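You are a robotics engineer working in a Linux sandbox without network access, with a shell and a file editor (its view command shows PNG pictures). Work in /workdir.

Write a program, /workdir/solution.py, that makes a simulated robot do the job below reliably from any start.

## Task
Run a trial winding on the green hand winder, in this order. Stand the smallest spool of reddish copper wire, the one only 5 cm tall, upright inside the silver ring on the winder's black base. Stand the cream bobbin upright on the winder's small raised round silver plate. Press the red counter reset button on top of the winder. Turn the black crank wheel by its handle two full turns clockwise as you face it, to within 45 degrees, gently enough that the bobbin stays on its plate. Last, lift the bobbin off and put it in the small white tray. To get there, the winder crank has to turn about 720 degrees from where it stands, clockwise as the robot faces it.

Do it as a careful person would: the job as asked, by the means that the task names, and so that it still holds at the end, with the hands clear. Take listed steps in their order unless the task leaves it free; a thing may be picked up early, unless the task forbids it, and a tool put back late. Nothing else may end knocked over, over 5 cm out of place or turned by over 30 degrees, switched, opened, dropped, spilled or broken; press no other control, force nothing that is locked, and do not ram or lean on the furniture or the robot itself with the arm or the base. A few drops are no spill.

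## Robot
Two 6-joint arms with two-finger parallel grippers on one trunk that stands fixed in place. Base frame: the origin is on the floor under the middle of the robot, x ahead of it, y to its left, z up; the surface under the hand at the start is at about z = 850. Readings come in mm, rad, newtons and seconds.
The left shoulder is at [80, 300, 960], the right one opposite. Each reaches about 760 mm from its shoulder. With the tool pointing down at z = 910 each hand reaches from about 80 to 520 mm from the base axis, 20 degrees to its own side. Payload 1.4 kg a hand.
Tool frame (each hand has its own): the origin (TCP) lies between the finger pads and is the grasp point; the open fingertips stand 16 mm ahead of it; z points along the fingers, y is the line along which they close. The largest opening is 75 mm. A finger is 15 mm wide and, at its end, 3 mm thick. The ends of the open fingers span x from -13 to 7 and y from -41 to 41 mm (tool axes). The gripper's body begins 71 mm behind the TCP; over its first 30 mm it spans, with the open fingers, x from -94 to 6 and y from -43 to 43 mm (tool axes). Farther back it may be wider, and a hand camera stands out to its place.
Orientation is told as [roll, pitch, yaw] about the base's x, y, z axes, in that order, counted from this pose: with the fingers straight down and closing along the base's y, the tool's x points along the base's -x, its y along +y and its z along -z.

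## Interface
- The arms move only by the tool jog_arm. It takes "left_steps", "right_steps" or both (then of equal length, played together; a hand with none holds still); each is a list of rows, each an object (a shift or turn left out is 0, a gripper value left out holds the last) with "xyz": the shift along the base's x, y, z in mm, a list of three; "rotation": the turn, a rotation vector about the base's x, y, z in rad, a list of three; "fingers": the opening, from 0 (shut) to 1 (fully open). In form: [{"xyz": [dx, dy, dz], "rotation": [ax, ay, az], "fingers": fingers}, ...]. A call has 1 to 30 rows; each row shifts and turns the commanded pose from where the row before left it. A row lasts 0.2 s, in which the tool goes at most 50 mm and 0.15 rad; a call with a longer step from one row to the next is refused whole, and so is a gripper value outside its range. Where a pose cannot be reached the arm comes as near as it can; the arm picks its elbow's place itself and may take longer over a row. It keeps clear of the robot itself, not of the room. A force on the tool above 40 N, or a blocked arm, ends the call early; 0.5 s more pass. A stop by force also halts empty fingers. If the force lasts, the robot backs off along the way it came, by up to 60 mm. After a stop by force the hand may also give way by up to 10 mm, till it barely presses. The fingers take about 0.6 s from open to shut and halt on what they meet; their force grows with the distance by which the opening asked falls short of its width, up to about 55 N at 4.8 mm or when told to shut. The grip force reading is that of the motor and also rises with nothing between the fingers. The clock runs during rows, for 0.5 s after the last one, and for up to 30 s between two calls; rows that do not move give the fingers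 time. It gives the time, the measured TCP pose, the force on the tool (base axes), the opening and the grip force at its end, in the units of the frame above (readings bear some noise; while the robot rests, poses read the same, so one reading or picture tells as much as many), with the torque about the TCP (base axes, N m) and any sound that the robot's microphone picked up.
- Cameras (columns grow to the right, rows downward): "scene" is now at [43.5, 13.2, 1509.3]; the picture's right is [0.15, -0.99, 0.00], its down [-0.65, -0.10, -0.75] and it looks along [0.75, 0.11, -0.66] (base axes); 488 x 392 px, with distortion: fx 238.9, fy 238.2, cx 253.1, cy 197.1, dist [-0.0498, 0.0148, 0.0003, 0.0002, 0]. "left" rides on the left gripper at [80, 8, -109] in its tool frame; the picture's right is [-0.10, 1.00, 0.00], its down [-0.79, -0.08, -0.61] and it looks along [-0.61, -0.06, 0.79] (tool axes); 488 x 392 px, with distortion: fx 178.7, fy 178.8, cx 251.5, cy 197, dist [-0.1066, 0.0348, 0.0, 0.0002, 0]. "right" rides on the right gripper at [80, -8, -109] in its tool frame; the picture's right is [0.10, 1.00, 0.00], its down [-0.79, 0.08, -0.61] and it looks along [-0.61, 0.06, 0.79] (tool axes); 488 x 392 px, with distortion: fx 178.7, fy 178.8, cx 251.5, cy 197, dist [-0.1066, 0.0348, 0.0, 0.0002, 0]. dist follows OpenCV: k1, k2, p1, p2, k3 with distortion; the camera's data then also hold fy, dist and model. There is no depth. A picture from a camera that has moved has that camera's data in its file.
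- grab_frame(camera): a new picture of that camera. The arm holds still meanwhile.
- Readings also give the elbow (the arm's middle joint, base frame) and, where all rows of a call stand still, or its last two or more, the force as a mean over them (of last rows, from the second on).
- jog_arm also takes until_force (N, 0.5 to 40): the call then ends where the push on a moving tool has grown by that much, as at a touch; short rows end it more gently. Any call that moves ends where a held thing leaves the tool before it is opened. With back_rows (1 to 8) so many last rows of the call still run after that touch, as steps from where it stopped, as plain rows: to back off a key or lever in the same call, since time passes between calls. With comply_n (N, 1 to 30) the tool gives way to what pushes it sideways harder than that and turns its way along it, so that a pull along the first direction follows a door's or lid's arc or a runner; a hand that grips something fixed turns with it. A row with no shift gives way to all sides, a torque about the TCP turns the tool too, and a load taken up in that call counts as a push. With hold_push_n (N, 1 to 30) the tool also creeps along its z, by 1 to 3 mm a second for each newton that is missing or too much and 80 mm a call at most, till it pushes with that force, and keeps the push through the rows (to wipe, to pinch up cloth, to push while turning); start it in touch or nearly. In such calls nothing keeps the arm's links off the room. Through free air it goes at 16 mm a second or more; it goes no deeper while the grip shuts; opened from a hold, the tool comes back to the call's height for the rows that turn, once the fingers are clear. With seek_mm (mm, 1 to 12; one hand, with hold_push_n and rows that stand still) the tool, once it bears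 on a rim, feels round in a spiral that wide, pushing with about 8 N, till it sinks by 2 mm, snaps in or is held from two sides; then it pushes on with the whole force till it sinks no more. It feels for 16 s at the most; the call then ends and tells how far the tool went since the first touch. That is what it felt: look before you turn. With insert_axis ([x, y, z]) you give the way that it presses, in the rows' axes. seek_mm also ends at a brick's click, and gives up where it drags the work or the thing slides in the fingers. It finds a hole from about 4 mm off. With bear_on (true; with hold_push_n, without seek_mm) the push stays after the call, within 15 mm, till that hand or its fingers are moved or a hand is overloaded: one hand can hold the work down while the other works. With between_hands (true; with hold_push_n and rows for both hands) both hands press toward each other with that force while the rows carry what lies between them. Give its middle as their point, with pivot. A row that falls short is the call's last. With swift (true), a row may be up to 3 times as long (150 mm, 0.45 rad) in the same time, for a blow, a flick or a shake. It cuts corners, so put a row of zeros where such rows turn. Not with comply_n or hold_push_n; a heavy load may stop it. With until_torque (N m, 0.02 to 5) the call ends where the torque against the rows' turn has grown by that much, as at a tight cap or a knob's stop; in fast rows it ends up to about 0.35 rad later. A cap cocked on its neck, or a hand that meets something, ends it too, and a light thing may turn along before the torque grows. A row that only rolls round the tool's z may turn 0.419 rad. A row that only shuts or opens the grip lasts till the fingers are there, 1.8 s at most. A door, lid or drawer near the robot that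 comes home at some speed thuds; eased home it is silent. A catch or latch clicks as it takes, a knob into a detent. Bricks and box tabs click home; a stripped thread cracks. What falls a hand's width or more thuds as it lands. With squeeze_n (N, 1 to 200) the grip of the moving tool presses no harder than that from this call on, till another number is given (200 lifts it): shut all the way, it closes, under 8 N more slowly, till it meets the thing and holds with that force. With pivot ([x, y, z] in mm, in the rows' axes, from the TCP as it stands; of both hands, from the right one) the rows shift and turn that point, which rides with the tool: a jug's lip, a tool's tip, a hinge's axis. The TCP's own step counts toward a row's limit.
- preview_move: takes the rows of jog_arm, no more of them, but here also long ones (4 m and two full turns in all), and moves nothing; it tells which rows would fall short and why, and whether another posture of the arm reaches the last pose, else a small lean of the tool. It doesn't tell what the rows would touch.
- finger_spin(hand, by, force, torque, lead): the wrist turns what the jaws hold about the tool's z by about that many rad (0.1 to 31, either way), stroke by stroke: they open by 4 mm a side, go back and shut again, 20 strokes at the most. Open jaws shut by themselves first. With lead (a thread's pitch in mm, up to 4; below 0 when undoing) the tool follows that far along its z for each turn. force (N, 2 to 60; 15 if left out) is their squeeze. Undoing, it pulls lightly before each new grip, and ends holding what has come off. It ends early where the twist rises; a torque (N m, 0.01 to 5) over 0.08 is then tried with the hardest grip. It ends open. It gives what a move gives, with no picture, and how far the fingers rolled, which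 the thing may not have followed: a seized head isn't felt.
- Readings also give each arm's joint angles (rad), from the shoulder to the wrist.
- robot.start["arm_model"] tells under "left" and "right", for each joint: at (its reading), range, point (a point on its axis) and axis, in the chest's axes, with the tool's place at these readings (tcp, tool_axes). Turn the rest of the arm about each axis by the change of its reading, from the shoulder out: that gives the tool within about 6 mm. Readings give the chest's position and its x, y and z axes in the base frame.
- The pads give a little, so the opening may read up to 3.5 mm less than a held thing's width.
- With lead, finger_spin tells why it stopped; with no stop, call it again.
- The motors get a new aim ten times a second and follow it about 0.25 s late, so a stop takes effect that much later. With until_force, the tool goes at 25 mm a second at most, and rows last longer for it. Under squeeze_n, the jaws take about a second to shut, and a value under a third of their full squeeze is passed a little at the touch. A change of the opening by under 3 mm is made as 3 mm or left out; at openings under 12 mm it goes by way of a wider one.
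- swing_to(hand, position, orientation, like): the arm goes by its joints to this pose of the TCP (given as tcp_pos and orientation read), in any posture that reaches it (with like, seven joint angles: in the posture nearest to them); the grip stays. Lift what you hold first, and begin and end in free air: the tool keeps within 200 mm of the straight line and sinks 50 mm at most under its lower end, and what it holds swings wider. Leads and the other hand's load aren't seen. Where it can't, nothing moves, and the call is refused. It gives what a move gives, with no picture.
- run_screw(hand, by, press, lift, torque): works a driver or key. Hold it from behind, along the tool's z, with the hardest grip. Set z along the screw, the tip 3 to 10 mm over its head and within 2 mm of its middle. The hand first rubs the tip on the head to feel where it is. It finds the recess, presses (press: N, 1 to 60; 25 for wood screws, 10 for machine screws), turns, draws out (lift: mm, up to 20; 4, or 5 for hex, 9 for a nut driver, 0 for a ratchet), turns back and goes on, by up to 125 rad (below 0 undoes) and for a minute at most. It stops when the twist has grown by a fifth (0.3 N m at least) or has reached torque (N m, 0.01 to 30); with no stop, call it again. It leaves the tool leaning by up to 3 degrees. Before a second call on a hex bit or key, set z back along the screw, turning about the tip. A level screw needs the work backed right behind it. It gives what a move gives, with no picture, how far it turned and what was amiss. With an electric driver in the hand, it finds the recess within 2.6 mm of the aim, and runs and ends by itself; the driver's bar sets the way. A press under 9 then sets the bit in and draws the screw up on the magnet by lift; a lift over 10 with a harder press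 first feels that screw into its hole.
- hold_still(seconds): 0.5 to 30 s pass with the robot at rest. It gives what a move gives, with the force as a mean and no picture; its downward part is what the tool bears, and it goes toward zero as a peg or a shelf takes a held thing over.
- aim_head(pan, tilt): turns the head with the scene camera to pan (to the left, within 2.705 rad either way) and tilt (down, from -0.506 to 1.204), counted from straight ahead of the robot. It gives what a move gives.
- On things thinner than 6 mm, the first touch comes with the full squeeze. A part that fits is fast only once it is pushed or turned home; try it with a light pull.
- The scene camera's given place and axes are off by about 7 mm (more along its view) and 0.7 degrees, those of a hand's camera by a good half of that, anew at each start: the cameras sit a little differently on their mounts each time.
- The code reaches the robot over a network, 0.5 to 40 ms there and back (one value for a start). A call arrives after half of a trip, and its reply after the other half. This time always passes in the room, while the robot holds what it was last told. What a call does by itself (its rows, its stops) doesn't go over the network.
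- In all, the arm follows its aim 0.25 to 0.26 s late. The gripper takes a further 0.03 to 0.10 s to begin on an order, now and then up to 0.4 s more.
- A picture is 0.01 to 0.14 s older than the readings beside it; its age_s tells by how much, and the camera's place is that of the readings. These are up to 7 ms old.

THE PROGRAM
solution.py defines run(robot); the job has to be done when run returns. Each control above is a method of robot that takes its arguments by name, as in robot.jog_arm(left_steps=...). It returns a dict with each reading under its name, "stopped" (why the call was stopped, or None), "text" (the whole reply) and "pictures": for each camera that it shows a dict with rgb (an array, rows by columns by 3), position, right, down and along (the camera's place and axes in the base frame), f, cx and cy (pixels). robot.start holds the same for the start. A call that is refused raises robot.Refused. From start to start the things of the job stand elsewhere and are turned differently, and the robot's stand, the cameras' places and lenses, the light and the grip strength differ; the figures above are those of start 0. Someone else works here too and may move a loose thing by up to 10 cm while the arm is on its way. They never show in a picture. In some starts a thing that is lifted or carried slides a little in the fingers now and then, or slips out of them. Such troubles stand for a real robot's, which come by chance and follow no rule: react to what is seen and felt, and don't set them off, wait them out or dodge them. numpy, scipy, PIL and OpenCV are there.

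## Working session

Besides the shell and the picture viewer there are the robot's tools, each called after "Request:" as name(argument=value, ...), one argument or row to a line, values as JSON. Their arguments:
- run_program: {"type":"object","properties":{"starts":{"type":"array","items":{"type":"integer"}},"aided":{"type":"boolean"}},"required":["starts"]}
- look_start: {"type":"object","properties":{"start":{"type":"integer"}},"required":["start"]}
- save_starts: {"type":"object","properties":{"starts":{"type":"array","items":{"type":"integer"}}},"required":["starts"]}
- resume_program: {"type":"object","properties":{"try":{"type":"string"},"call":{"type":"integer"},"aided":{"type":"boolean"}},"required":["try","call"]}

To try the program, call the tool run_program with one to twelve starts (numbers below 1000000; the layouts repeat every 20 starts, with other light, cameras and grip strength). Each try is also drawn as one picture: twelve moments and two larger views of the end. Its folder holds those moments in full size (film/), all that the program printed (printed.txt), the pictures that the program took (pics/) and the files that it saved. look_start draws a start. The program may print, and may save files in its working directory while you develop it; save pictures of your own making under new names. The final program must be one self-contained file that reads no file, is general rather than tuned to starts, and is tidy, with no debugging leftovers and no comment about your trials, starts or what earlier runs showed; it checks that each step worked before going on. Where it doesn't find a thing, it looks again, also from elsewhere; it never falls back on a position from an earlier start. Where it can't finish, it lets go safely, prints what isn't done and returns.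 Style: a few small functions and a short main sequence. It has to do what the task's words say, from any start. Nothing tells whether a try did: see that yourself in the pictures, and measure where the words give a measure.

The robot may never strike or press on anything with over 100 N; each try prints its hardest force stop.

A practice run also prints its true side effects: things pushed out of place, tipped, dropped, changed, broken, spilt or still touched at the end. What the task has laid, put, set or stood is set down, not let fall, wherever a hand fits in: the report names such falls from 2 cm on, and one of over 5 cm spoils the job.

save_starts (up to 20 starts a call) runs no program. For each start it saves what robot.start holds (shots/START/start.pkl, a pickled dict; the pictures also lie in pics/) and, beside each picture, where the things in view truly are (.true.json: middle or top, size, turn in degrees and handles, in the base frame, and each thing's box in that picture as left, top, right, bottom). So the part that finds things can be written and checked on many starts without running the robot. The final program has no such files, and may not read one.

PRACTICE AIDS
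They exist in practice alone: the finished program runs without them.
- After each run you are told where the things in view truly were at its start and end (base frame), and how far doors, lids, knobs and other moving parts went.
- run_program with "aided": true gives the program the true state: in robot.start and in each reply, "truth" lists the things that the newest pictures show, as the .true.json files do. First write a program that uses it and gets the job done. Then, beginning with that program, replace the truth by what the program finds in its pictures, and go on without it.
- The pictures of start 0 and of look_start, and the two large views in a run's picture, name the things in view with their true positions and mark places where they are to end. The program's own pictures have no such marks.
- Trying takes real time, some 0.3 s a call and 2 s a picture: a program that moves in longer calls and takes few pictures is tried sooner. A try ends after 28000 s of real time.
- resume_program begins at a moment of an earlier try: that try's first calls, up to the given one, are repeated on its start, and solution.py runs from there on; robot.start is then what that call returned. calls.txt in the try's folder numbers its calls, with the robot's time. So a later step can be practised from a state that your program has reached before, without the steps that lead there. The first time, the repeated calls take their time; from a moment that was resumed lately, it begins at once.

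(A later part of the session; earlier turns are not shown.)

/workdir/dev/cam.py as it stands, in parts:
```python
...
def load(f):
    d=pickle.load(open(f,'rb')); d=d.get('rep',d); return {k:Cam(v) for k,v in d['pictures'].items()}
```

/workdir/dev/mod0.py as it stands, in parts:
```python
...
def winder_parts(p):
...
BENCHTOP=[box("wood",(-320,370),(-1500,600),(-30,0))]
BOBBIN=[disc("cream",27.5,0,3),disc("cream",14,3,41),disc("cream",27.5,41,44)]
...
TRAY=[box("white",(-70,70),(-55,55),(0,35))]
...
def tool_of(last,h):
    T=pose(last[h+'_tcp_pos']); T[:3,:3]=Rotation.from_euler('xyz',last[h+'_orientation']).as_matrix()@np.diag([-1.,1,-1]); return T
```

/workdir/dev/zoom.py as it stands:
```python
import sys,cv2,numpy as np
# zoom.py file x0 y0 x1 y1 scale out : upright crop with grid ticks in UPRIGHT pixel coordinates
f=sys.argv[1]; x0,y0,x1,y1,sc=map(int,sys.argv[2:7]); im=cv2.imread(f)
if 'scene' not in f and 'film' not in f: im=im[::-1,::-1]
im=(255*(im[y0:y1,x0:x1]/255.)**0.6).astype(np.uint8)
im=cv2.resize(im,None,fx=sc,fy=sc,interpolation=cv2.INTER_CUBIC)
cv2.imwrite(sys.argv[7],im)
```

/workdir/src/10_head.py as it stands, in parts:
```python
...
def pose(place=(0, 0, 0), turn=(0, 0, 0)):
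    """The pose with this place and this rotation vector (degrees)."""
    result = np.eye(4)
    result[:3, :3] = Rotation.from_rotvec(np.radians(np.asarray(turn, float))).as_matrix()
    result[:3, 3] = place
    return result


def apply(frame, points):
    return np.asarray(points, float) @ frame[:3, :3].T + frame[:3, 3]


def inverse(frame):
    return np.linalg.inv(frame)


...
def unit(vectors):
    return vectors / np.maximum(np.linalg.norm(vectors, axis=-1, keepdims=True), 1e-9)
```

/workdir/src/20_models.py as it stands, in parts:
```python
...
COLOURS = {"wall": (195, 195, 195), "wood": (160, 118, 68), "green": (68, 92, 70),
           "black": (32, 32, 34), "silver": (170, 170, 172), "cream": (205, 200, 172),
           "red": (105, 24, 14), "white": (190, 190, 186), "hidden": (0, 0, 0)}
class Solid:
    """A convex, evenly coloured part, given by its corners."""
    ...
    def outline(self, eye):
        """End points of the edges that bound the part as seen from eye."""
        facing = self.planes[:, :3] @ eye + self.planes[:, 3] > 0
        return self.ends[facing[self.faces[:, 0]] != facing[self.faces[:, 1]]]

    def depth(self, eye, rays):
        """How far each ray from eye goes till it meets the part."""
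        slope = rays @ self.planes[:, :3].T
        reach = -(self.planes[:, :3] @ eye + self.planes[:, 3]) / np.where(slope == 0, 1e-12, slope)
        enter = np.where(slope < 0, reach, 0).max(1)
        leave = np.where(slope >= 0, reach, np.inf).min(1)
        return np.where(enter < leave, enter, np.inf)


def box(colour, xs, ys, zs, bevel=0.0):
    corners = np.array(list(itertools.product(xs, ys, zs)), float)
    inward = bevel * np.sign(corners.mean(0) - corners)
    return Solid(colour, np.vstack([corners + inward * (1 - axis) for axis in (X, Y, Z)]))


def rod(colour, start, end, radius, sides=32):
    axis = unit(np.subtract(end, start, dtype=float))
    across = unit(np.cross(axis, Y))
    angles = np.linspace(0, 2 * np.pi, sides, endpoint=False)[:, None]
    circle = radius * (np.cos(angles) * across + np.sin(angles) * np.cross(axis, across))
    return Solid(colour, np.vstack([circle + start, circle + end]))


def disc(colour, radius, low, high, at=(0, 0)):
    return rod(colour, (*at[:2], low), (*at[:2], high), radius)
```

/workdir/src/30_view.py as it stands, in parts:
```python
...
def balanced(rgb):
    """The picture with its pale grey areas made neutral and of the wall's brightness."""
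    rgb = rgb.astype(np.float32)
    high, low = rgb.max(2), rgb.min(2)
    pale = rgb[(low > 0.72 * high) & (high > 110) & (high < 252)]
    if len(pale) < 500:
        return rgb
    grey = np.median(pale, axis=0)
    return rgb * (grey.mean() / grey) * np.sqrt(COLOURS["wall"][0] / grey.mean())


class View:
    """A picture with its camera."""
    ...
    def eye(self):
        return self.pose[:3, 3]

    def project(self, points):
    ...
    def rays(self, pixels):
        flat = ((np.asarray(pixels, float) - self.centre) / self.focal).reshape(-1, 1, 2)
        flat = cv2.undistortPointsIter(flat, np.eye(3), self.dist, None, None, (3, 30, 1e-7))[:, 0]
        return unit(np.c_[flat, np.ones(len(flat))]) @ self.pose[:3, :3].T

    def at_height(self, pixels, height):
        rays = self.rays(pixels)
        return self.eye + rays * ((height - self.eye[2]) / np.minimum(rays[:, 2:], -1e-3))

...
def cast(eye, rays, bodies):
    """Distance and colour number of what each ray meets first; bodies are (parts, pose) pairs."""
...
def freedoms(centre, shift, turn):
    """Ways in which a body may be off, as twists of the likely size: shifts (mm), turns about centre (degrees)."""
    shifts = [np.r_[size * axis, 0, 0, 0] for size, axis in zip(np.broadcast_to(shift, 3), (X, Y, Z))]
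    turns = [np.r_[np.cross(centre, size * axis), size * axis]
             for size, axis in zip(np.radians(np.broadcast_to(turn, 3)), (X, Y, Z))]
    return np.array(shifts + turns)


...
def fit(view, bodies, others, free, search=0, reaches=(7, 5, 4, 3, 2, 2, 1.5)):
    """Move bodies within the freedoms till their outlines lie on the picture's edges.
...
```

View /workdir/dev/a.png

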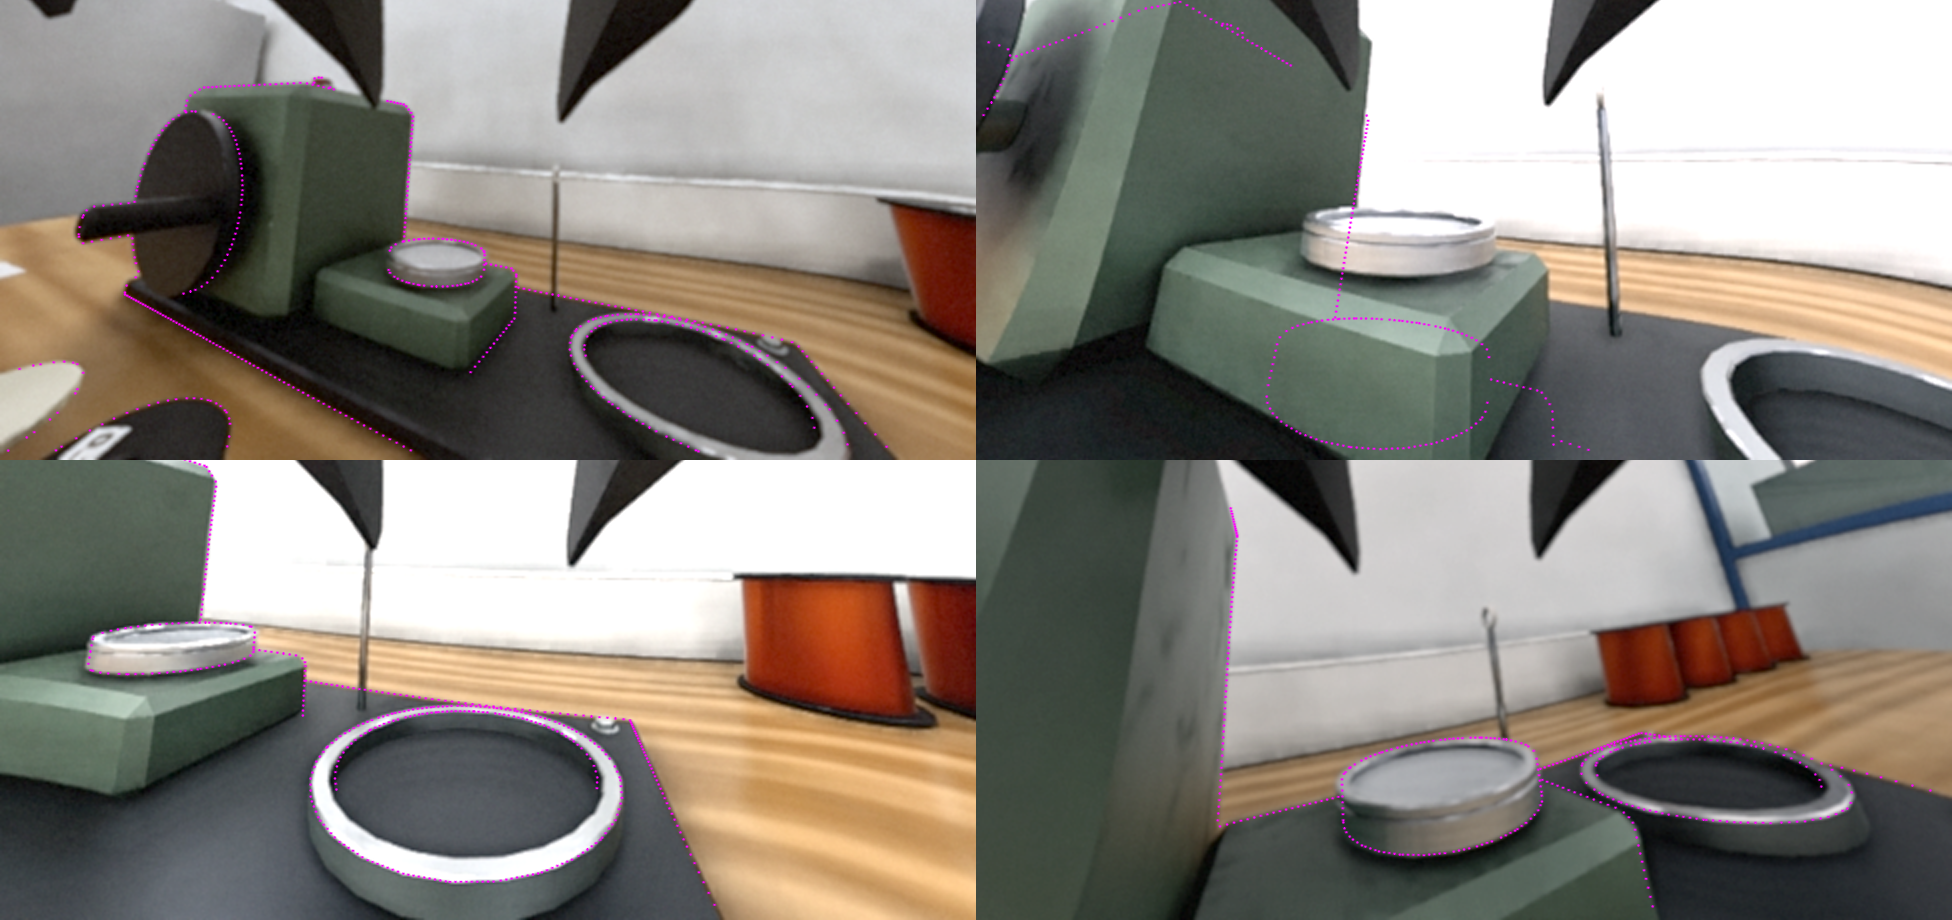

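```bash
cd /workdir
cd dev; cat > t2.py <<'E'
import pickle,os
for f in ['../src/10_head.py','../src/20_models.py','../src/30_view.py','mod0.py']: exec(open(f).read())
np.set_printoptions(precision=1,suppress=True,linewidth=170)
ims=[]
for s in (0,1,2,4,5,6,7,8,9,10,11,12):
    d=pickle.load(open(f'../shots/{s}/start.pkl','rb'))
    for h in('left','right'):
        v=View(d['pictures'][h]); T=tool_of(d,h)
        if s<2: print(h,(inverse(T)@v.pose).round(3).tolist())
        px=v.project(apply(T,[(x,y,z) for y in(-37.5,37.5) for x,z in((7,16),(0,0),(-13,16))]))
        im=cv2.resize(np.clip(v.rgb,0,255).astype(np.uint8)[160:270,165:340,::-1],None,fx=1.5,fy=1.5,interpolation=cv2.INTER_CUBIC)
        for u,w in (px-[165,160]+.5)*1.5-.5: cv2.circle(im,(int(round(u)),int(round(w))),1,(255,0,255),-1)
        ims.append(im)
cv2.imwrite('a.png',np.vstack([np.hstack(ims[i:i+6]) for i in range(0,24,6)]))
E
python3 t2.py; python3 zoom.py ../runs/004_start2/e_right.png 90 40 400 230 4 b.png
```

```text
left [[-0.099, -0.786, -0.61, 81.067], [0.995, -0.078, -0.061, 8.205], [0.0, -0.613, 0.79, -108.646], [0.0, 0.0, 0.0, 1.0]]
right [[0.097, -0.787, -0.61, 79.439], [0.995, 0.077, 0.059, -6.316], [0.0, -0.612, 0.79, -109.486], [0.0, 0.0, 0.0, 1.0]]
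left [[-0.096, -0.787, -0.609, 79.583], [0.995, -0.076, -0.058, 7.66], [-0.0, -0.612, 0.791, -108.935], [0.0, 0.0, 0.0, 1.0]]
right [[0.099, -0.787, -0.61, 80.518], [0.995, 0.078, 0.06, -9.579], [0.0, -0.613, 0.79, -109.042], [0.0, 0.0, 0.0, 1.0]]
```

View /workdir/dev/a.png

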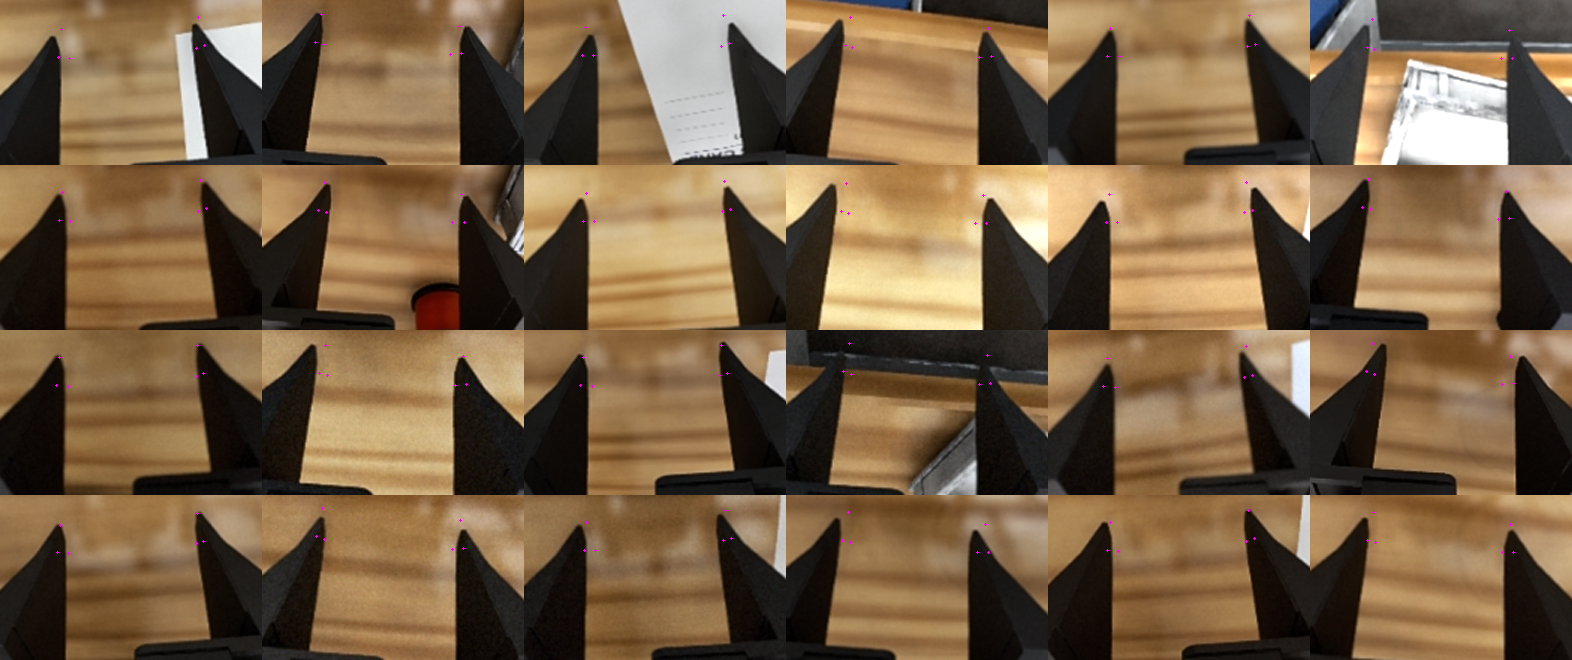

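View /workdir/dev/b.png

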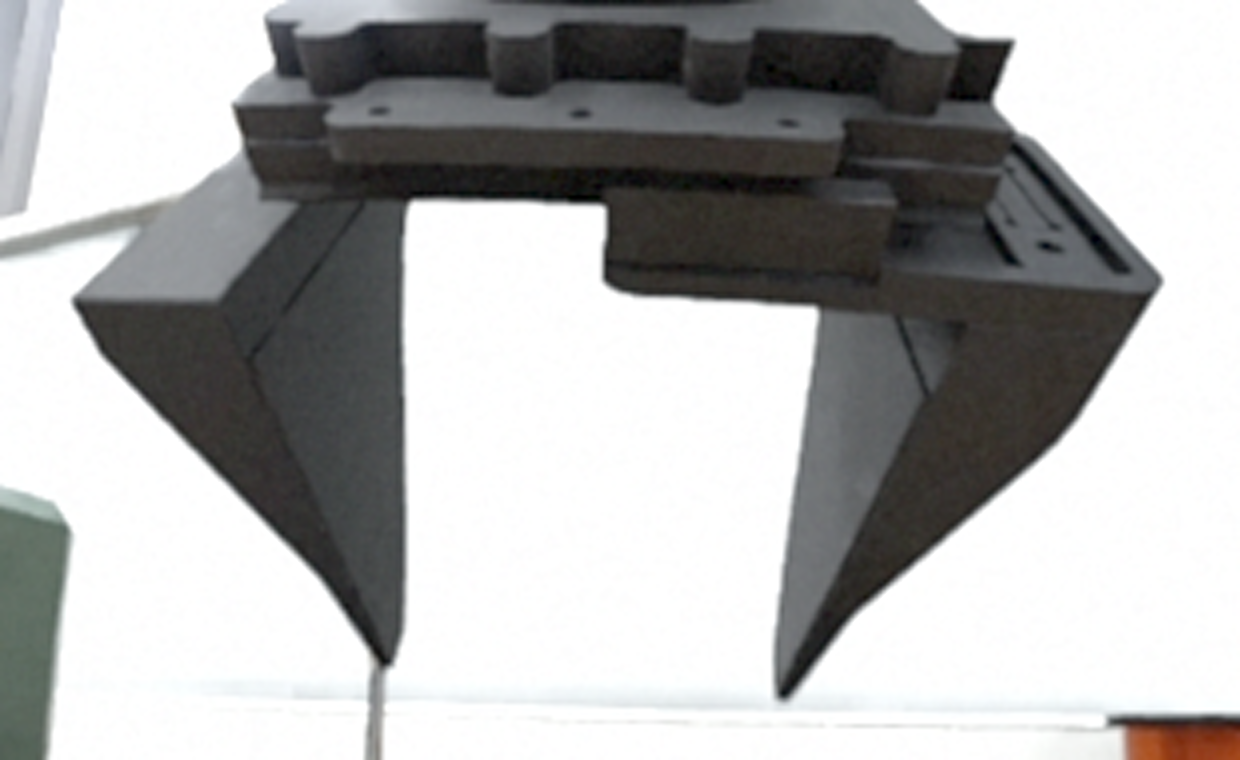

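```bash
cd /workdir/dev; cat > t3.py <<'E'
import pickle,os,glob
for f in ['../src/10_head.py','../src/20_models.py','../src/30_view.py','mod0.py']: exec(open(f).read())
np.set_printoptions(precision=1,suppress=True,linewidth=170)
def tip(v,guess):
    u,w=np.round(guess).astype(int); g=v.image[w-14:w+15,u-12:u+13,0]
    level=(np.percentile(g,3)+np.median(g[:6]))/2
    big=cv2.resize(g,None,fx=4,fy=4,interpolation=cv2.INTER_LINEAR)<level
    n,lab=cv2.connectedComponents(big.astype(np.uint8)); k=np.bincount(lab[-1][lab[-1]>0]).argmax()
    r,c=np.nonzero(lab==k); top=r<r.min()+6
    return (np.array([c[top].mean(),r.min()])+.5)/4-.5+[u-12,w-14]
out={'left':[],'right':[]}
for s in range(20):
    if s==3: continue
    d=pickle.load(open(f'../shots/{s}/start.pkl','rb'))
    for h in('left','right'):
        v=View(d['pictures'][h]); T=tool_of(d,h); v.pose=inverse(T)@v.pose
        px=np.array([tip(v,g) for g in v.project(np.array([(4,-39,16),(4,39,16.)]))]); r=v.rays(px)
        P=v.eye+r*((np.array([-38.5,38.5])-v.eye[1])/r[:,1])[:,None]
        out[h].append(np.r_[px.ravel(),v.eye,P[:,0],P[:,2]])
for h in out:
    a=np.array(out[h]); print(h,'med',np.median(a,0),'\n   sd',1.48*np.median(np.abs(a-np.median(a,0)),0)); print(np.corrcoef(a[:,0]+a[:,2],a[:,5])[0,1],np.corrcoef(a[:,1]+a[:,3],a[:,4])[0,1], 'sep sd',1.48*np.median(np.abs(a[:,2]-a[:,0]-np.median(a[:,2]-a[:,0]))))
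d=pickle.load(open('../runs/004_start2/e_right.pkl','rb')); v=View(d['rep']['pictures']['right']); v.pose=inverse(tool_of(d['last'],'right'))@v.pose
Zm=lambda p:[487,391]-(np.array([90,40])+(np.array(p)+.5)/4-.5)
A=[(385,665),(403,630),(405,400),(407,205),(250,360),(220,303),(340,560)];Bq=[(783,698),(775,660),(797,480),(818,308),(930,395),(962,322),(820,610)]
for a,b in zip(A,Bq):
    r=v.rays(np.array([Zm(a),Zm(b)])); k=np.linalg.lstsq(np.c_[r[0],-r[1]],[0,75,0],rcond=None)[0]; print(v.eye+r[0]*k[0],v.eye+r[1]*k[1])
E
python3 t3.py
```

```text
Traceback (most recent call last):
  File "/workdir/dev/t3.py", line 17, in <module>
    px=np.array([tip(v,g) for g in v.project(np.array([(4,-39,16),(4,39,16.)]))]); r=v.rays(px)
                 ~~~^^^^^
  File "/workdir/dev/t3.py", line 8, in tip
    n,lab=cv2.connectedComponents(big.astype(np.uint8)); k=np.bincount(lab[-1][lab[-1]>0]).argmax()
                                                           ~~~~~~~~~~~~~~~~~~~~~~~~~~~~~~~~~~~~~~^^
ValueError: attempt to get argmax of an empty sequence
```

```bash
cd /workdir/dev; sed -i 's/k=np.bincount(lab\[-1\]\[lab\[-1\]>0\]).argmax()/k=np.bincount(lab[-1][lab[-1]>0],minlength=1).argmax()/' t3.py; python3 t3.py
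```

```text
left med [ 203.4  179.9  298.2  171.6   79.7    7.7 -108.7    7.5    6.9   14.9   16.7] 
   sd [1.8 3.3 3.6 3.3 0.5 0.9 0.1 3.  6.3 4.5 7.9]
-0.0679988114250949 0.42805118068486564 sep sd 2.169351073091168
right med [ 202.   169.6  300.4  178.1   80.2   -7.9 -109.2    9.2    7.9   13.3   14.4] 
   sd [ 2.9  4.1  2.2  3.7  1.5  1.3  0.1  5.3  5.8  9.5 10.5]
-0.021477362684932357 0.46943726703977884 sep sd 4.552513248609317
[ 8.6 36.4  1.6] [  8.8 -38.6   1.7]
[-2.4 36.4  5.2] [ -2.2 -38.6   5.3]
[-28.8  35.5 -31.6] [-22.4 -38.1 -23.6]
[-45.8  34.3 -60.3] [-40.  -38.1 -48. ]
[ 13.3  35.8 -66.8] [ 13.2 -39.2 -67. ]
[ 14.5  35.9 -74.4] [ 13.8 -39.  -75.8]
[  8.7  37.1 -28.1] [ 10.5 -37.9 -26.5]
```

```bash
cd /workdir/dev; cat > t4.py <<'E'
import pickle,os,glob,json
for f in ['../src/10_head.py','../src/20_models.py','../src/30_view.py','mod0.py']: exec(open(f).read())
np.set_printoptions(precision=0,suppress=True,linewidth=200)
P=pickle.load(open('P.pkl','rb'))
def truth(s):
    T={t['name']:t for t in json.load(open(f'../shots/{s}/pics/000_scene.true.json'))['things']}
    f=lambda t:pose((*t['centre'][:2],850),(0,0,t['yaw']))
    return dict(w=pose((*T['winder crank']['pivot'][:2],850)),b=f(T['coil bobbin']),s=f(T['copper wire spool']),t=f(T['counting tray']))
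print('bobbintop | spool side | tray floor | green top | green front | wood | wood gloss')
for s in range(20):
    if s==3: continue
    v=View(pickle.load(open(f'../shots/{s}/start.pkl','rb'))['pictures']['scene']); F=truth(s)
    M,sc,l=fit(v,[(winder_parts(P),F['w']),(BOBBIN,F['b']),(TRAY,F['t'])],[(BENCHTOP,F['w'])],freedoms(v.eye,8,1),search=8); v.pose=inverse(M)@v.pose
    d=unit((v.eye-F['s'][:3,3])*[1,1,0])
    pts=[F['b'][:3,3]+[0,0,44],F['s'][:3,3]+24*d+[0,0,22],F['t'][:3,3]+[10,0,8],apply(F['w'],(120,0,190)),apply(F['w'],(0,0,172)),apply(F['w'],(250,-300,0)),apply(F['w'],(-220,-20,0))]
    px=np.round(v.project(np.array(pts))).astype(int)
    print('%2d'%s,*[v.rgb[b-1:b+2,a-1:a+2].mean((0,1)).astype(int) for a,b in px])
E
python3 t4.py
```

```text
bobbintop | spool side | tray floor | green top | green front | wood | wood gloss
 0 [224 215 198] [47  3  0] [186 184 181] [ 89 108  96] [41 55 44] [117  85  50] [202 169 132]
 1 [229 223 204] [65  6  0] [196 193 191] [82 98 85] [38 50 37] [122  88  54] [201 164 116]
 2 [212 205 186] [70 12  3] [211 209 208] [73 89 78] [39 53 42] [122  90  54] [219 190 156]
 4 [211 212 201] [69  6  2] [214 219 227] [63 73 62] [33 41 28] [112  78  44] [208 184 140]
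 5 [199 196 182] [76 11  4] [213 215 217] [78 90 74] [47 57 41] [137 101  56] [201 180 141]
 6 [265 252 240] [73  7  1] [235 229 227] [60 73 65] [40 53 43] [117  83  51] [229 193 152]
 7 [254 249 241] [96 16  4] [231 230 232] [105 127 108] [49 61 50] [160 118  72] [221 189 134]
 8 [194 186 163] [58  4  2] [184 181 178] [71 85 73] [43 57 45] [128  94  57] [186 155 122]
 9 [212 210 194] [49  3  1] [159 157 154] [57 65 55] [31 38 25] [101  69  38] [171 159 148]
10 [176 168 148] [57  5  1] [177 177 175] [66 76 64] [42 51 38] [120  86  50] [152 118  78]
11 [182 174 153] [43  3  1] [156 153 151] [60 70 61] [31 39 30] [118  84  51] [171 138 105]
12 [215 213 194] [69  5  1] [219 222 226] [69 81 67] [60 68 56] [137  98  58] [201 162 108]
13 [208 203 184] [76 10  4] [199 197 195] [75 86 74] [44 51 41] [131  91  53] [164 119  68]
14 [241 255 268] [133  24   4] [242 254 270] [117 135 110] [42 51 33] [141 101  57] [242 227 184]
15 [226 217 199] [62  6  1] [191 188 186] [ 89 106  92] [51 65 53] [135  98  61] [210 173 134]
16 [186 181 158] [47  2  0] [172 172 171] [68 77 65] [36 46 33] [116  81  46] [99 97 95]
17 [203 198 184] [71  6  1] [193 192 191] [76 88 72] [51 62 47] [144 107  63] [180 146  99]
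18 [197 191 176] [68  8  3] [169 166 162] [77 88 72] [66 77 61] [129  93  53] [171 135  93]
19 [232 240 256] [116  22   5] [233 241 252] [114 130 111] [57 67 52] [155 113  71] [233 212 158]
```

```bash
cd /workdir; python3 - <<'E'
s=open('src/20_models.py').read()
s=s.replace('''def box(colour, xs, ys, zs, bevel=0.0):
    corners = np.array(list(itertools.product(xs, ys, zs)), float)
    inward = bevel * np.sign(corners.mean(0) - corners)
    return Solid(colour, np.vstack([corners + inward * (1 - axis) for axis in (X, Y, Z)]))
''','''def box(colour, xs, ys, zs, bevel=0.0):
    """A box; the bevel takes off its upright and upper edges."""
    corners = np.array(list(itertools.product(xs, ys, zs)), float)
    inward = bevel * np.sign(corners.mean(0) - corners)
    inward[:, 2] = np.minimum(inward[:, 2], 0)
    return Solid(colour, np.vstack([corners + inward * (1 - axis) for axis in (X, Y, Z)]))
''')
s=s.replace('''        return np.where(enter < leave, enter, np.inf)
''','''        return np.where(enter < leave, enter, np.inf)

    def distance(self, points):
        """A lower bound of each point's distance from the part; below 0 inside."""
        return (points @ self.planes[:, :3].T + self.planes[:, 3]).max(-1)
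''')
s+='''# The winder's frame lies on the bench under the middle of the housing's front, x to the back.
RING, PLATE, BUTTON = np.array([90, -335, 12.0]), np.array([80, -170, 62.0]), np.array([50, -55, 201.0])
HUB, CRANK_RADIUS, HANDLE_RADIUS = np.array([0, 0, 95.0]), 55.0, 9.0
WINDER = [box("black", (-9, 189), (-419, 99), (0, 12)),
          box("green", (0, 160), (-90, 90), (12, 190), bevel=12),
          box("green", (35, 127), (-220, -85), (12, 50), bevel=5),
          disc("silver", 36.5, 54, 66.5, PLATE),
          disc("silver", 64, 23, 24, RING), disc("black", 55, 12, 24.1, RING),
          rod("black", HUB - 29.5 * X, HUB - 18 * X, 67),
          disc("red", 7.5, 192, 201, BUTTON),
          disc("hidden", 6, 12, 135, (150, -245))]
HANDLE = [rod("black", HUB - CRANK_RADIUS * Y - 94 * X, HUB - CRANK_RADIUS * Y - 29 * X, HANDLE_RADIUS, 16)]
BENCH_TOP = [box("wood", (-320, 370), (-1500, 620), (-30, 0))]

# Loose things have their frame in the middle of their underside.
FLANGE_RADIUS, TRAY_FLOOR = 27.5, 8.0
HEIGHTS = {"spool": 50.0, "bobbin": 44.0, "tray": 35.0}
MODELS = {
    "winder": WINDER, "handle": HANDLE, "bench": BENCH_TOP,
    "spool": [disc("black", 27.5, 0, 6), disc("red", 24, 6, 44), disc("black", 27.5, 44, 50)],
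    "bobbin": [disc("cream", 27.5, 0, 4), disc("cream", 15, 4, 40), disc("cream", 27.5, 40, 44)],
    "tray": [box("white", (-72, 72), (-57, 57), (0, TRAY_FLOOR))]
    + [box("white", (63 * side, 72 * side), (-57, 57), (0, 35)) for side in (-1, 1)]
    + [box("white", (-72, 72), (48 * side, 57 * side), (0, 35)) for side in (-1, 1)]}


def hand_model(gap):
    """What a hand hides of its own camera's picture, in the tool frame."""
    finger = [(-14, -2, 19), (11, -2, 19), (-14, 5, 19), (11, 5, 19), (17, -2, -75), (17, 30, -75),
              (17, 30, -55), (-90, -2, -75), (-90, 30, -75)]
    return ([box("hidden", (-97, 20), (-50, 50), (-200, -62))]
            + [Solid("hidden", (np.array(finger) + gap / 2 * Y) * [1, side, 1]) for side in (-1, 1)])


'''
open('src/20_models.py','w').write(s)
s=open('src/30_view.py').read()
s=s.replace('''    return rgb * (grey.mean() / grey) * np.sqrt(COLOURS["wall"][0] / grey.mean())
''','''    gains = 1 + (grey.mean() / grey - 1) * np.clip((255 - low[..., None]) / 30, 0, 1)
    return rgb * gains.astype(np.float32) * np.float32(np.sqrt(COLOURS["wall"][0] / grey.mean()))
''')
open('src/30_view.py','w').write(s)
E
cat > src/40_find.py <<'E'
# ---------------------------------------------------------------- finding things

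def bodies(layout, *names, but=()):
    """(parts, pose) of the named things of the layout, or of all but some."""
    return [(MODELS[name], layout[name]) for name in names or layout if name not in but]


def flat(frame, height):
    """The upright pose at this height that is nearest to frame."""
    return pose((*frame[:2, 3], height), Z * np.degrees(np.arctan2(frame[1, 0], frame[0, 0])))


def patches(view, colour, height, radii):
    """Places, taken at this height, of the patches of a colour whose half width lies within radii."""
    red, green, blue = np.moveaxis(cv2.GaussianBlur(view.rgb, (0, 0), 0.7), 2, 0)
    high, low = np.maximum(red, np.maximum(green, blue)), np.minimum(red, np.minimum(green, blue))
    mask = {"green": (green > 1.06 * red + 1) & (green > 1.05 * blue + 1) & (green > 25) & (green < 190),
            "red": red > 1.25 * (green + blue) + 15,
            "pale": (low > 0.77 * high) & (high > 90)}[colour]
    inside = cv2.GaussianBlur(cv2.distanceTransform(mask.astype(np.uint8), cv2.DIST_L2, 5), (0, 0), 1.0)
    rows, columns = np.nonzero((inside > 0.8) & (inside == cv2.dilate(inside, np.ones((9, 9)))))
    if not len(rows):
        return []
    places = view.at_height(np.c_[columns, rows], height)
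    radius = inside[rows, columns] * np.linalg.norm(places - view.eye, axis=1) / view.focal[0]
    keep = (radius > radii[0]) & (radius < radii[1]) & (np.abs(places[:, :2] - [600, 0]) < [330, 700]).all(1)
    return places[keep][np.argsort(-radius[keep])][:14]


def find_winder(view):
    """The winder's pose from a head picture, or None."""
    best, best_score = None, 0.33
    for place, yaw in itertools.product(patches(view, "green", BENCH + 185, (20, 120))[:4], (0, -15, 15)):
        frame = pose((*place[:2], BENCH), yaw * Z) @ pose((-70, 0, 0))
        for search in (16, 6):
            motion, score, _ = fit(view, [(WINDER, frame)], [(BENCH_TOP, frame)],
                                   freedoms(frame[:3, 3], (25, 25, 6), (1, 1, 8)), search)
            frame = flat(motion @ frame, BENCH)
        if score > best_score:
            best, best_score = frame, score
        if best_score > 0.5:
            break
    return best


def rest_height(layout, place, name):
    """The height of what lies under this place."""
    winder, tray = apply(inverse(layout["winder"]), place), layout.get("tray")
    if name == "tray":
        return BENCH
    if tray is not None and (np.abs(apply(inverse(tray), place)[:2]) < [63, 48]).all():
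        return BENCH + TRAY_FLOOR
    if np.linalg.norm((winder - PLATE)[:2]) < 30:
        return BENCH + PLATE[2]
    if np.linalg.norm((winder - RING)[:2]) < 55:
        return BENCH + RING[2]
    return 2000 - cast(np.r_[place[:2], 2000], -Z[None], [(WINDER[:3], layout["winder"])])[0].clip(0, 2000 - BENCH)[0]


def middle(name, frame):
    return apply(frame, HEIGHTS[name] / 2 * Z)


def lean(frame):
    """Degrees between a thing's axis and the vertical."""
    return np.degrees(np.arccos(min(abs(frame[2, 2]), 1.0)))


def refit(view, layout, name, frame, others, shift, turn, search):
    """Pose, score and outline length of a loose thing, fitted from a guess."""
    motion, score, length = fit(view, [(MODELS[name], frame)], bodies(layout, but=[name]) + others,
                                freedoms(middle(name, frame), shift, turn), search)
    return motion @ frame, score, length


def guesses(view, layout, name, lying):
    """Poses in which the thing might be, from the patches of its colour."""
    colour, level, radii = {"spool": ("red", 25, (3, 26)), "bobbin": ("pale", 40, (7, 34)),
                            "tray": ("pale", 15, (22, 75))}[name]
    for place in patches(view, colour, BENCH + level, radii):
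        for _ in range(2):
            floor = rest_height(layout, place, name)
            place = view.at_height(view.project(place[None]), floor + level)[0]
        if name == "spool":
            place = place + 15 * unit((place - view.eye) * [1, 1, 0])
        for yaw in range(0, 180, 30) if lying or name == "tray" else (0,):
            frame = pose((*place[:2], floor), yaw * Z)
            yield frame @ pose((-HEIGHTS[name] / 2, 0, FLANGE_RADIUS), 90 * Y) if lying else frame


def find(view, layout, name, others=(), lying=False):
    """The best pose of a loose thing anywhere on the bench, and its score."""
    best = None, 0.0
    turn = (0.3, 0.3, 15 if lying or name == "tray" else 0)
    for frame in guesses(view, layout, name, lying):
        size = view.focal[0] / np.linalg.norm(frame[:3, 3] - view.eye)
        frame, score, length = refit(view, layout, name, frame, list(others), (15, 15, 1), turn, round(22 * size))
        score *= min(1.0, length / (size * (350 if name == "tray" else 130)))
        if score > best[1]:
            best = frame, score
    return best


E
cat > dev/lib.py <<'E'
import pickle,os,glob,json,time,sys
for f in sorted(glob.glob('/workdir/src/[1-8]*.py')): exec(compile(open(f).read(),f,'exec'))
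np.set_printoptions(precision=1,suppress=True,linewidth=200)
def truth(s):
    T={t['name']:t for t in json.load(open(f'/workdir/shots/{s}/pics/000_scene.true.json'))['things']}
    f=lambda t:pose((*t['centre'][:2],850),(0,0,t['yaw'])); W=pose((*T['winder crank']['pivot'][:2],850))
    return dict(winder=W,handle=W,bench=W,bobbin=f(T['coil bobbin']),spool=f(T['copper wire spool']),tray=f(T['counting tray']))
def draw(view,bodies,others,sc=2,flip=False,crop=None):
    im=(255*np.clip(view.rgb/255,0,1)**0.7).astype(np.uint8)[...,::-1]
    im=cv2.resize(im,None,fx=sc,fy=sc,interpolation=cv2.INTER_CUBIC)
    if bodies:
        pts,out,i,o=outline(view,bodies,others,spacing=2.0); px=view.project(pts)
        for u,v in (px+.5)*sc-.5: cv2.circle(im,(int(u*16),int(v*16)),8,(255,0,255),-1,cv2.LINE_AA,4)
    if crop is not None: im=im[int(crop[1]*sc):int(crop[3]*sc),int(crop[0]*sc):int(crop[2]*sc)]
    return np.ascontiguousarray(im[::-1,::-1]) if flip else im
def yaw_of(F): return np.degrees(np.arctan2(F[1,0],F[0,0]))
E
cat > dev/t5.py <<'E'
exec(open('lib.py').read())
for s in range(20):
    if s==3: continue
    t=time.time(); v=View(pickle.load(open(f'../shots/{s}/start.pkl','rb'))['pictures']['scene']); F=truth(s)
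    W=find_winder(v)
    if W is None: print(s,'no winder'); continue
    L=dict(winder=W,bench=W); M,sc,l=fit(v,bodies(L,'winder'),bodies(L,'bench'),freedoms(v.eye,6,.7),4); v.pose=inverse(M)@v.pose
    o='%2d W %s %.1f %.2f'%(s,(W-F['winder'])[:2,3],yaw_of(W),sc)
    for n in('tray','spool','bobbin'):
        f,sc=find(v,L,n)
        if f is None: o+=' | none'; continue
        L[n]=f; e=(inverse(W)@f)[:3,3]-(inverse(F['winder'])@F[n])[:3,3]
        o+=' | %s %s %.2f'%(n,e,sc)+(' yaw %.0f'%((yaw_of(f)-yaw_of(F[n])+90)%180-90) if n=='tray' else '')
    print(o,'%.1fs'%(time.time()-t))
E
cd dev; python3 t5.py
```

```text
 0 W [ 3.3 -3.1] -0.5 0.57 | tray [-0.6 -1.5  0.1] 0.56 yaw -0 | spool [-0.5 -1.   0. ] 0.60 | bobbin [-0.5 -0.7  0. ] 0.62 1.8s
 1 W [ 4.4 -3.2] 0.2 0.60 | tray [-0.6 -1.3  0.1] 0.57 yaw -0 | spool [-0.3 -0.8  0.1] 0.56 | bobbin [-0.3 -0.4 -0. ] 0.68 0.9s
 2 W [ 9.  16.9] -0.3 0.55 | tray [ 125.4 -337.7   -0. ] 0.42 yaw 65 | spool [ 1.9 -2.1  0. ] 0.52 | bobbin [ 0.9 -2.1  0. ] 0.68 1.2s
 4 W [-10.   11.7] -0.1 0.52 | tray [-0.8 -3.6  0.2] 0.73 yaw -1 | spool [ 1.4 -1.3  0. ] 0.32 | bobbin [ 1.2 -1.6 -0. ] 0.71 1.3s
 5 W [-8.9  6.3] 0.1 0.54 | tray [4.1 0.  0.1] 0.69 yaw 0 | spool [ 2.9 -0.4  0. ] 0.56 | bobbin [ 2.9  0.  -0. ] 0.66 1.1s
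 6 W [-2.1  9.9] -0.0 0.54 | tray [-0.6 -2.6  0.1] 0.58 yaw 1 | spool [ 1.2 -0.9  0. ] 0.55 | bobbin [-1.2 -2.  -0. ] 0.67 1.6s
 7 W [3.2 6.7] 0.3 0.51 | tray [ 1.2 -1.6  0.2] 0.69 yaw 1 | spool [ 2.8 -2.1  0. ] 0.55 | bobbin [1.5 0.5 0. ] 0.76 1.1s
 8 W [-4.8  3.5] 0.0 0.55 | tray [-0.6 -0.9  0.3] 0.52 yaw 0 | spool [ 1.1 -2.4  0.1] 0.47 | bobbin [-0.8  0.5  0. ] 0.50 0.9s
 9 W [12.6 -5.9] -0.3 0.55 | tray [-0.7  0.5  0.1] 0.58 yaw 0 | spool [-0.4  0.6  0.1] 0.46 | bobbin [-0.9  0.5 -0. ] 0.66 1.9s
10 W [10.5 -8.6] -1.0 0.55 | tray [-0.3 -0.9  0.1] 0.62 yaw -1 | spool [ 0.  -0.5  0. ] 0.55 | bobbin [-0.8  0.2  0. ] 0.63 1.2s
11 W [  5.6 -15. ] -0.6 0.51 | tray [-1.1  0.2  0.2] 0.46 yaw -1 | spool [-0.7  1.9  0. ] 0.34 | bobbin [-1.8  0.   0. ] 0.58 1.3s
12 W [-13.1   3.8] 0.3 0.54 | tray [1.5 0.8 0.2] 0.66 yaw 1 | spool [ 2.9 -0.   0. ] 0.56 | bobbin [0.9 0.1 0. ] 0.68 1.1s
13 W [5.3 3.9] -0.1 0.46 | tray [2.7 0.4 0.1] 0.73 yaw -0 | spool [2.6 2.3 0. ] 0.46 | bobbin [ 3.2  0.1 -0. ] 0.75 1.8s
14 W [ 7.2 -1.7] 0.3 0.56 | tray [ 0.5 -0.   0.1] 0.70 yaw -0 | spool [ 0.3 -0.9  0. ] 0.64 | bobbin [ 0.1 -0.1 -0. ] 0.87 1.8s
15 W [5.4 3.5] 0.6 0.53 | tray [-0.8  1.1  0.2] 0.67 yaw 0 | spool [1.6 0.6 0. ] 0.51 | bobbin [-0.7  0.6  0. ] 0.72 1.1s
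16 W [14.3  1.3] -0.1 0.58 | tray [-1.   0.6  0.1] 0.41 yaw -0 | spool [-0.6  0.6  0. ] 0.54 | bobbin [ 0.4  0.4 -0. ] 0.52 0.8s
17 W [-1.6 -7.7] -0.2 0.59 | tray [-0.3 -1.8  0.2] 0.66 yaw -0 | spool [ 1.3 -1.2  0. ] 0.62 | bobbin [-0.9 -0.8  0. ] 0.73 1.4s
18 W [2.2 3.5] -0.3 0.54 | tray [-3.  -0.   0.2] 0.60 yaw -1 | spool [-2.5 -0.3  0. ] 0.49 | bobbin [-1.6 -0.2  0. ] 0.70 1.0s
19 W [-9.3 10.2] -0.2 0.56 | tray [ 1.1 -3.   0.3] 0.73 yaw 1 | spool [ 1.4 -1.9  0. ] 0.57 | bobbin [ 1.3 -2.   0.1] 0.71 1.9s
```

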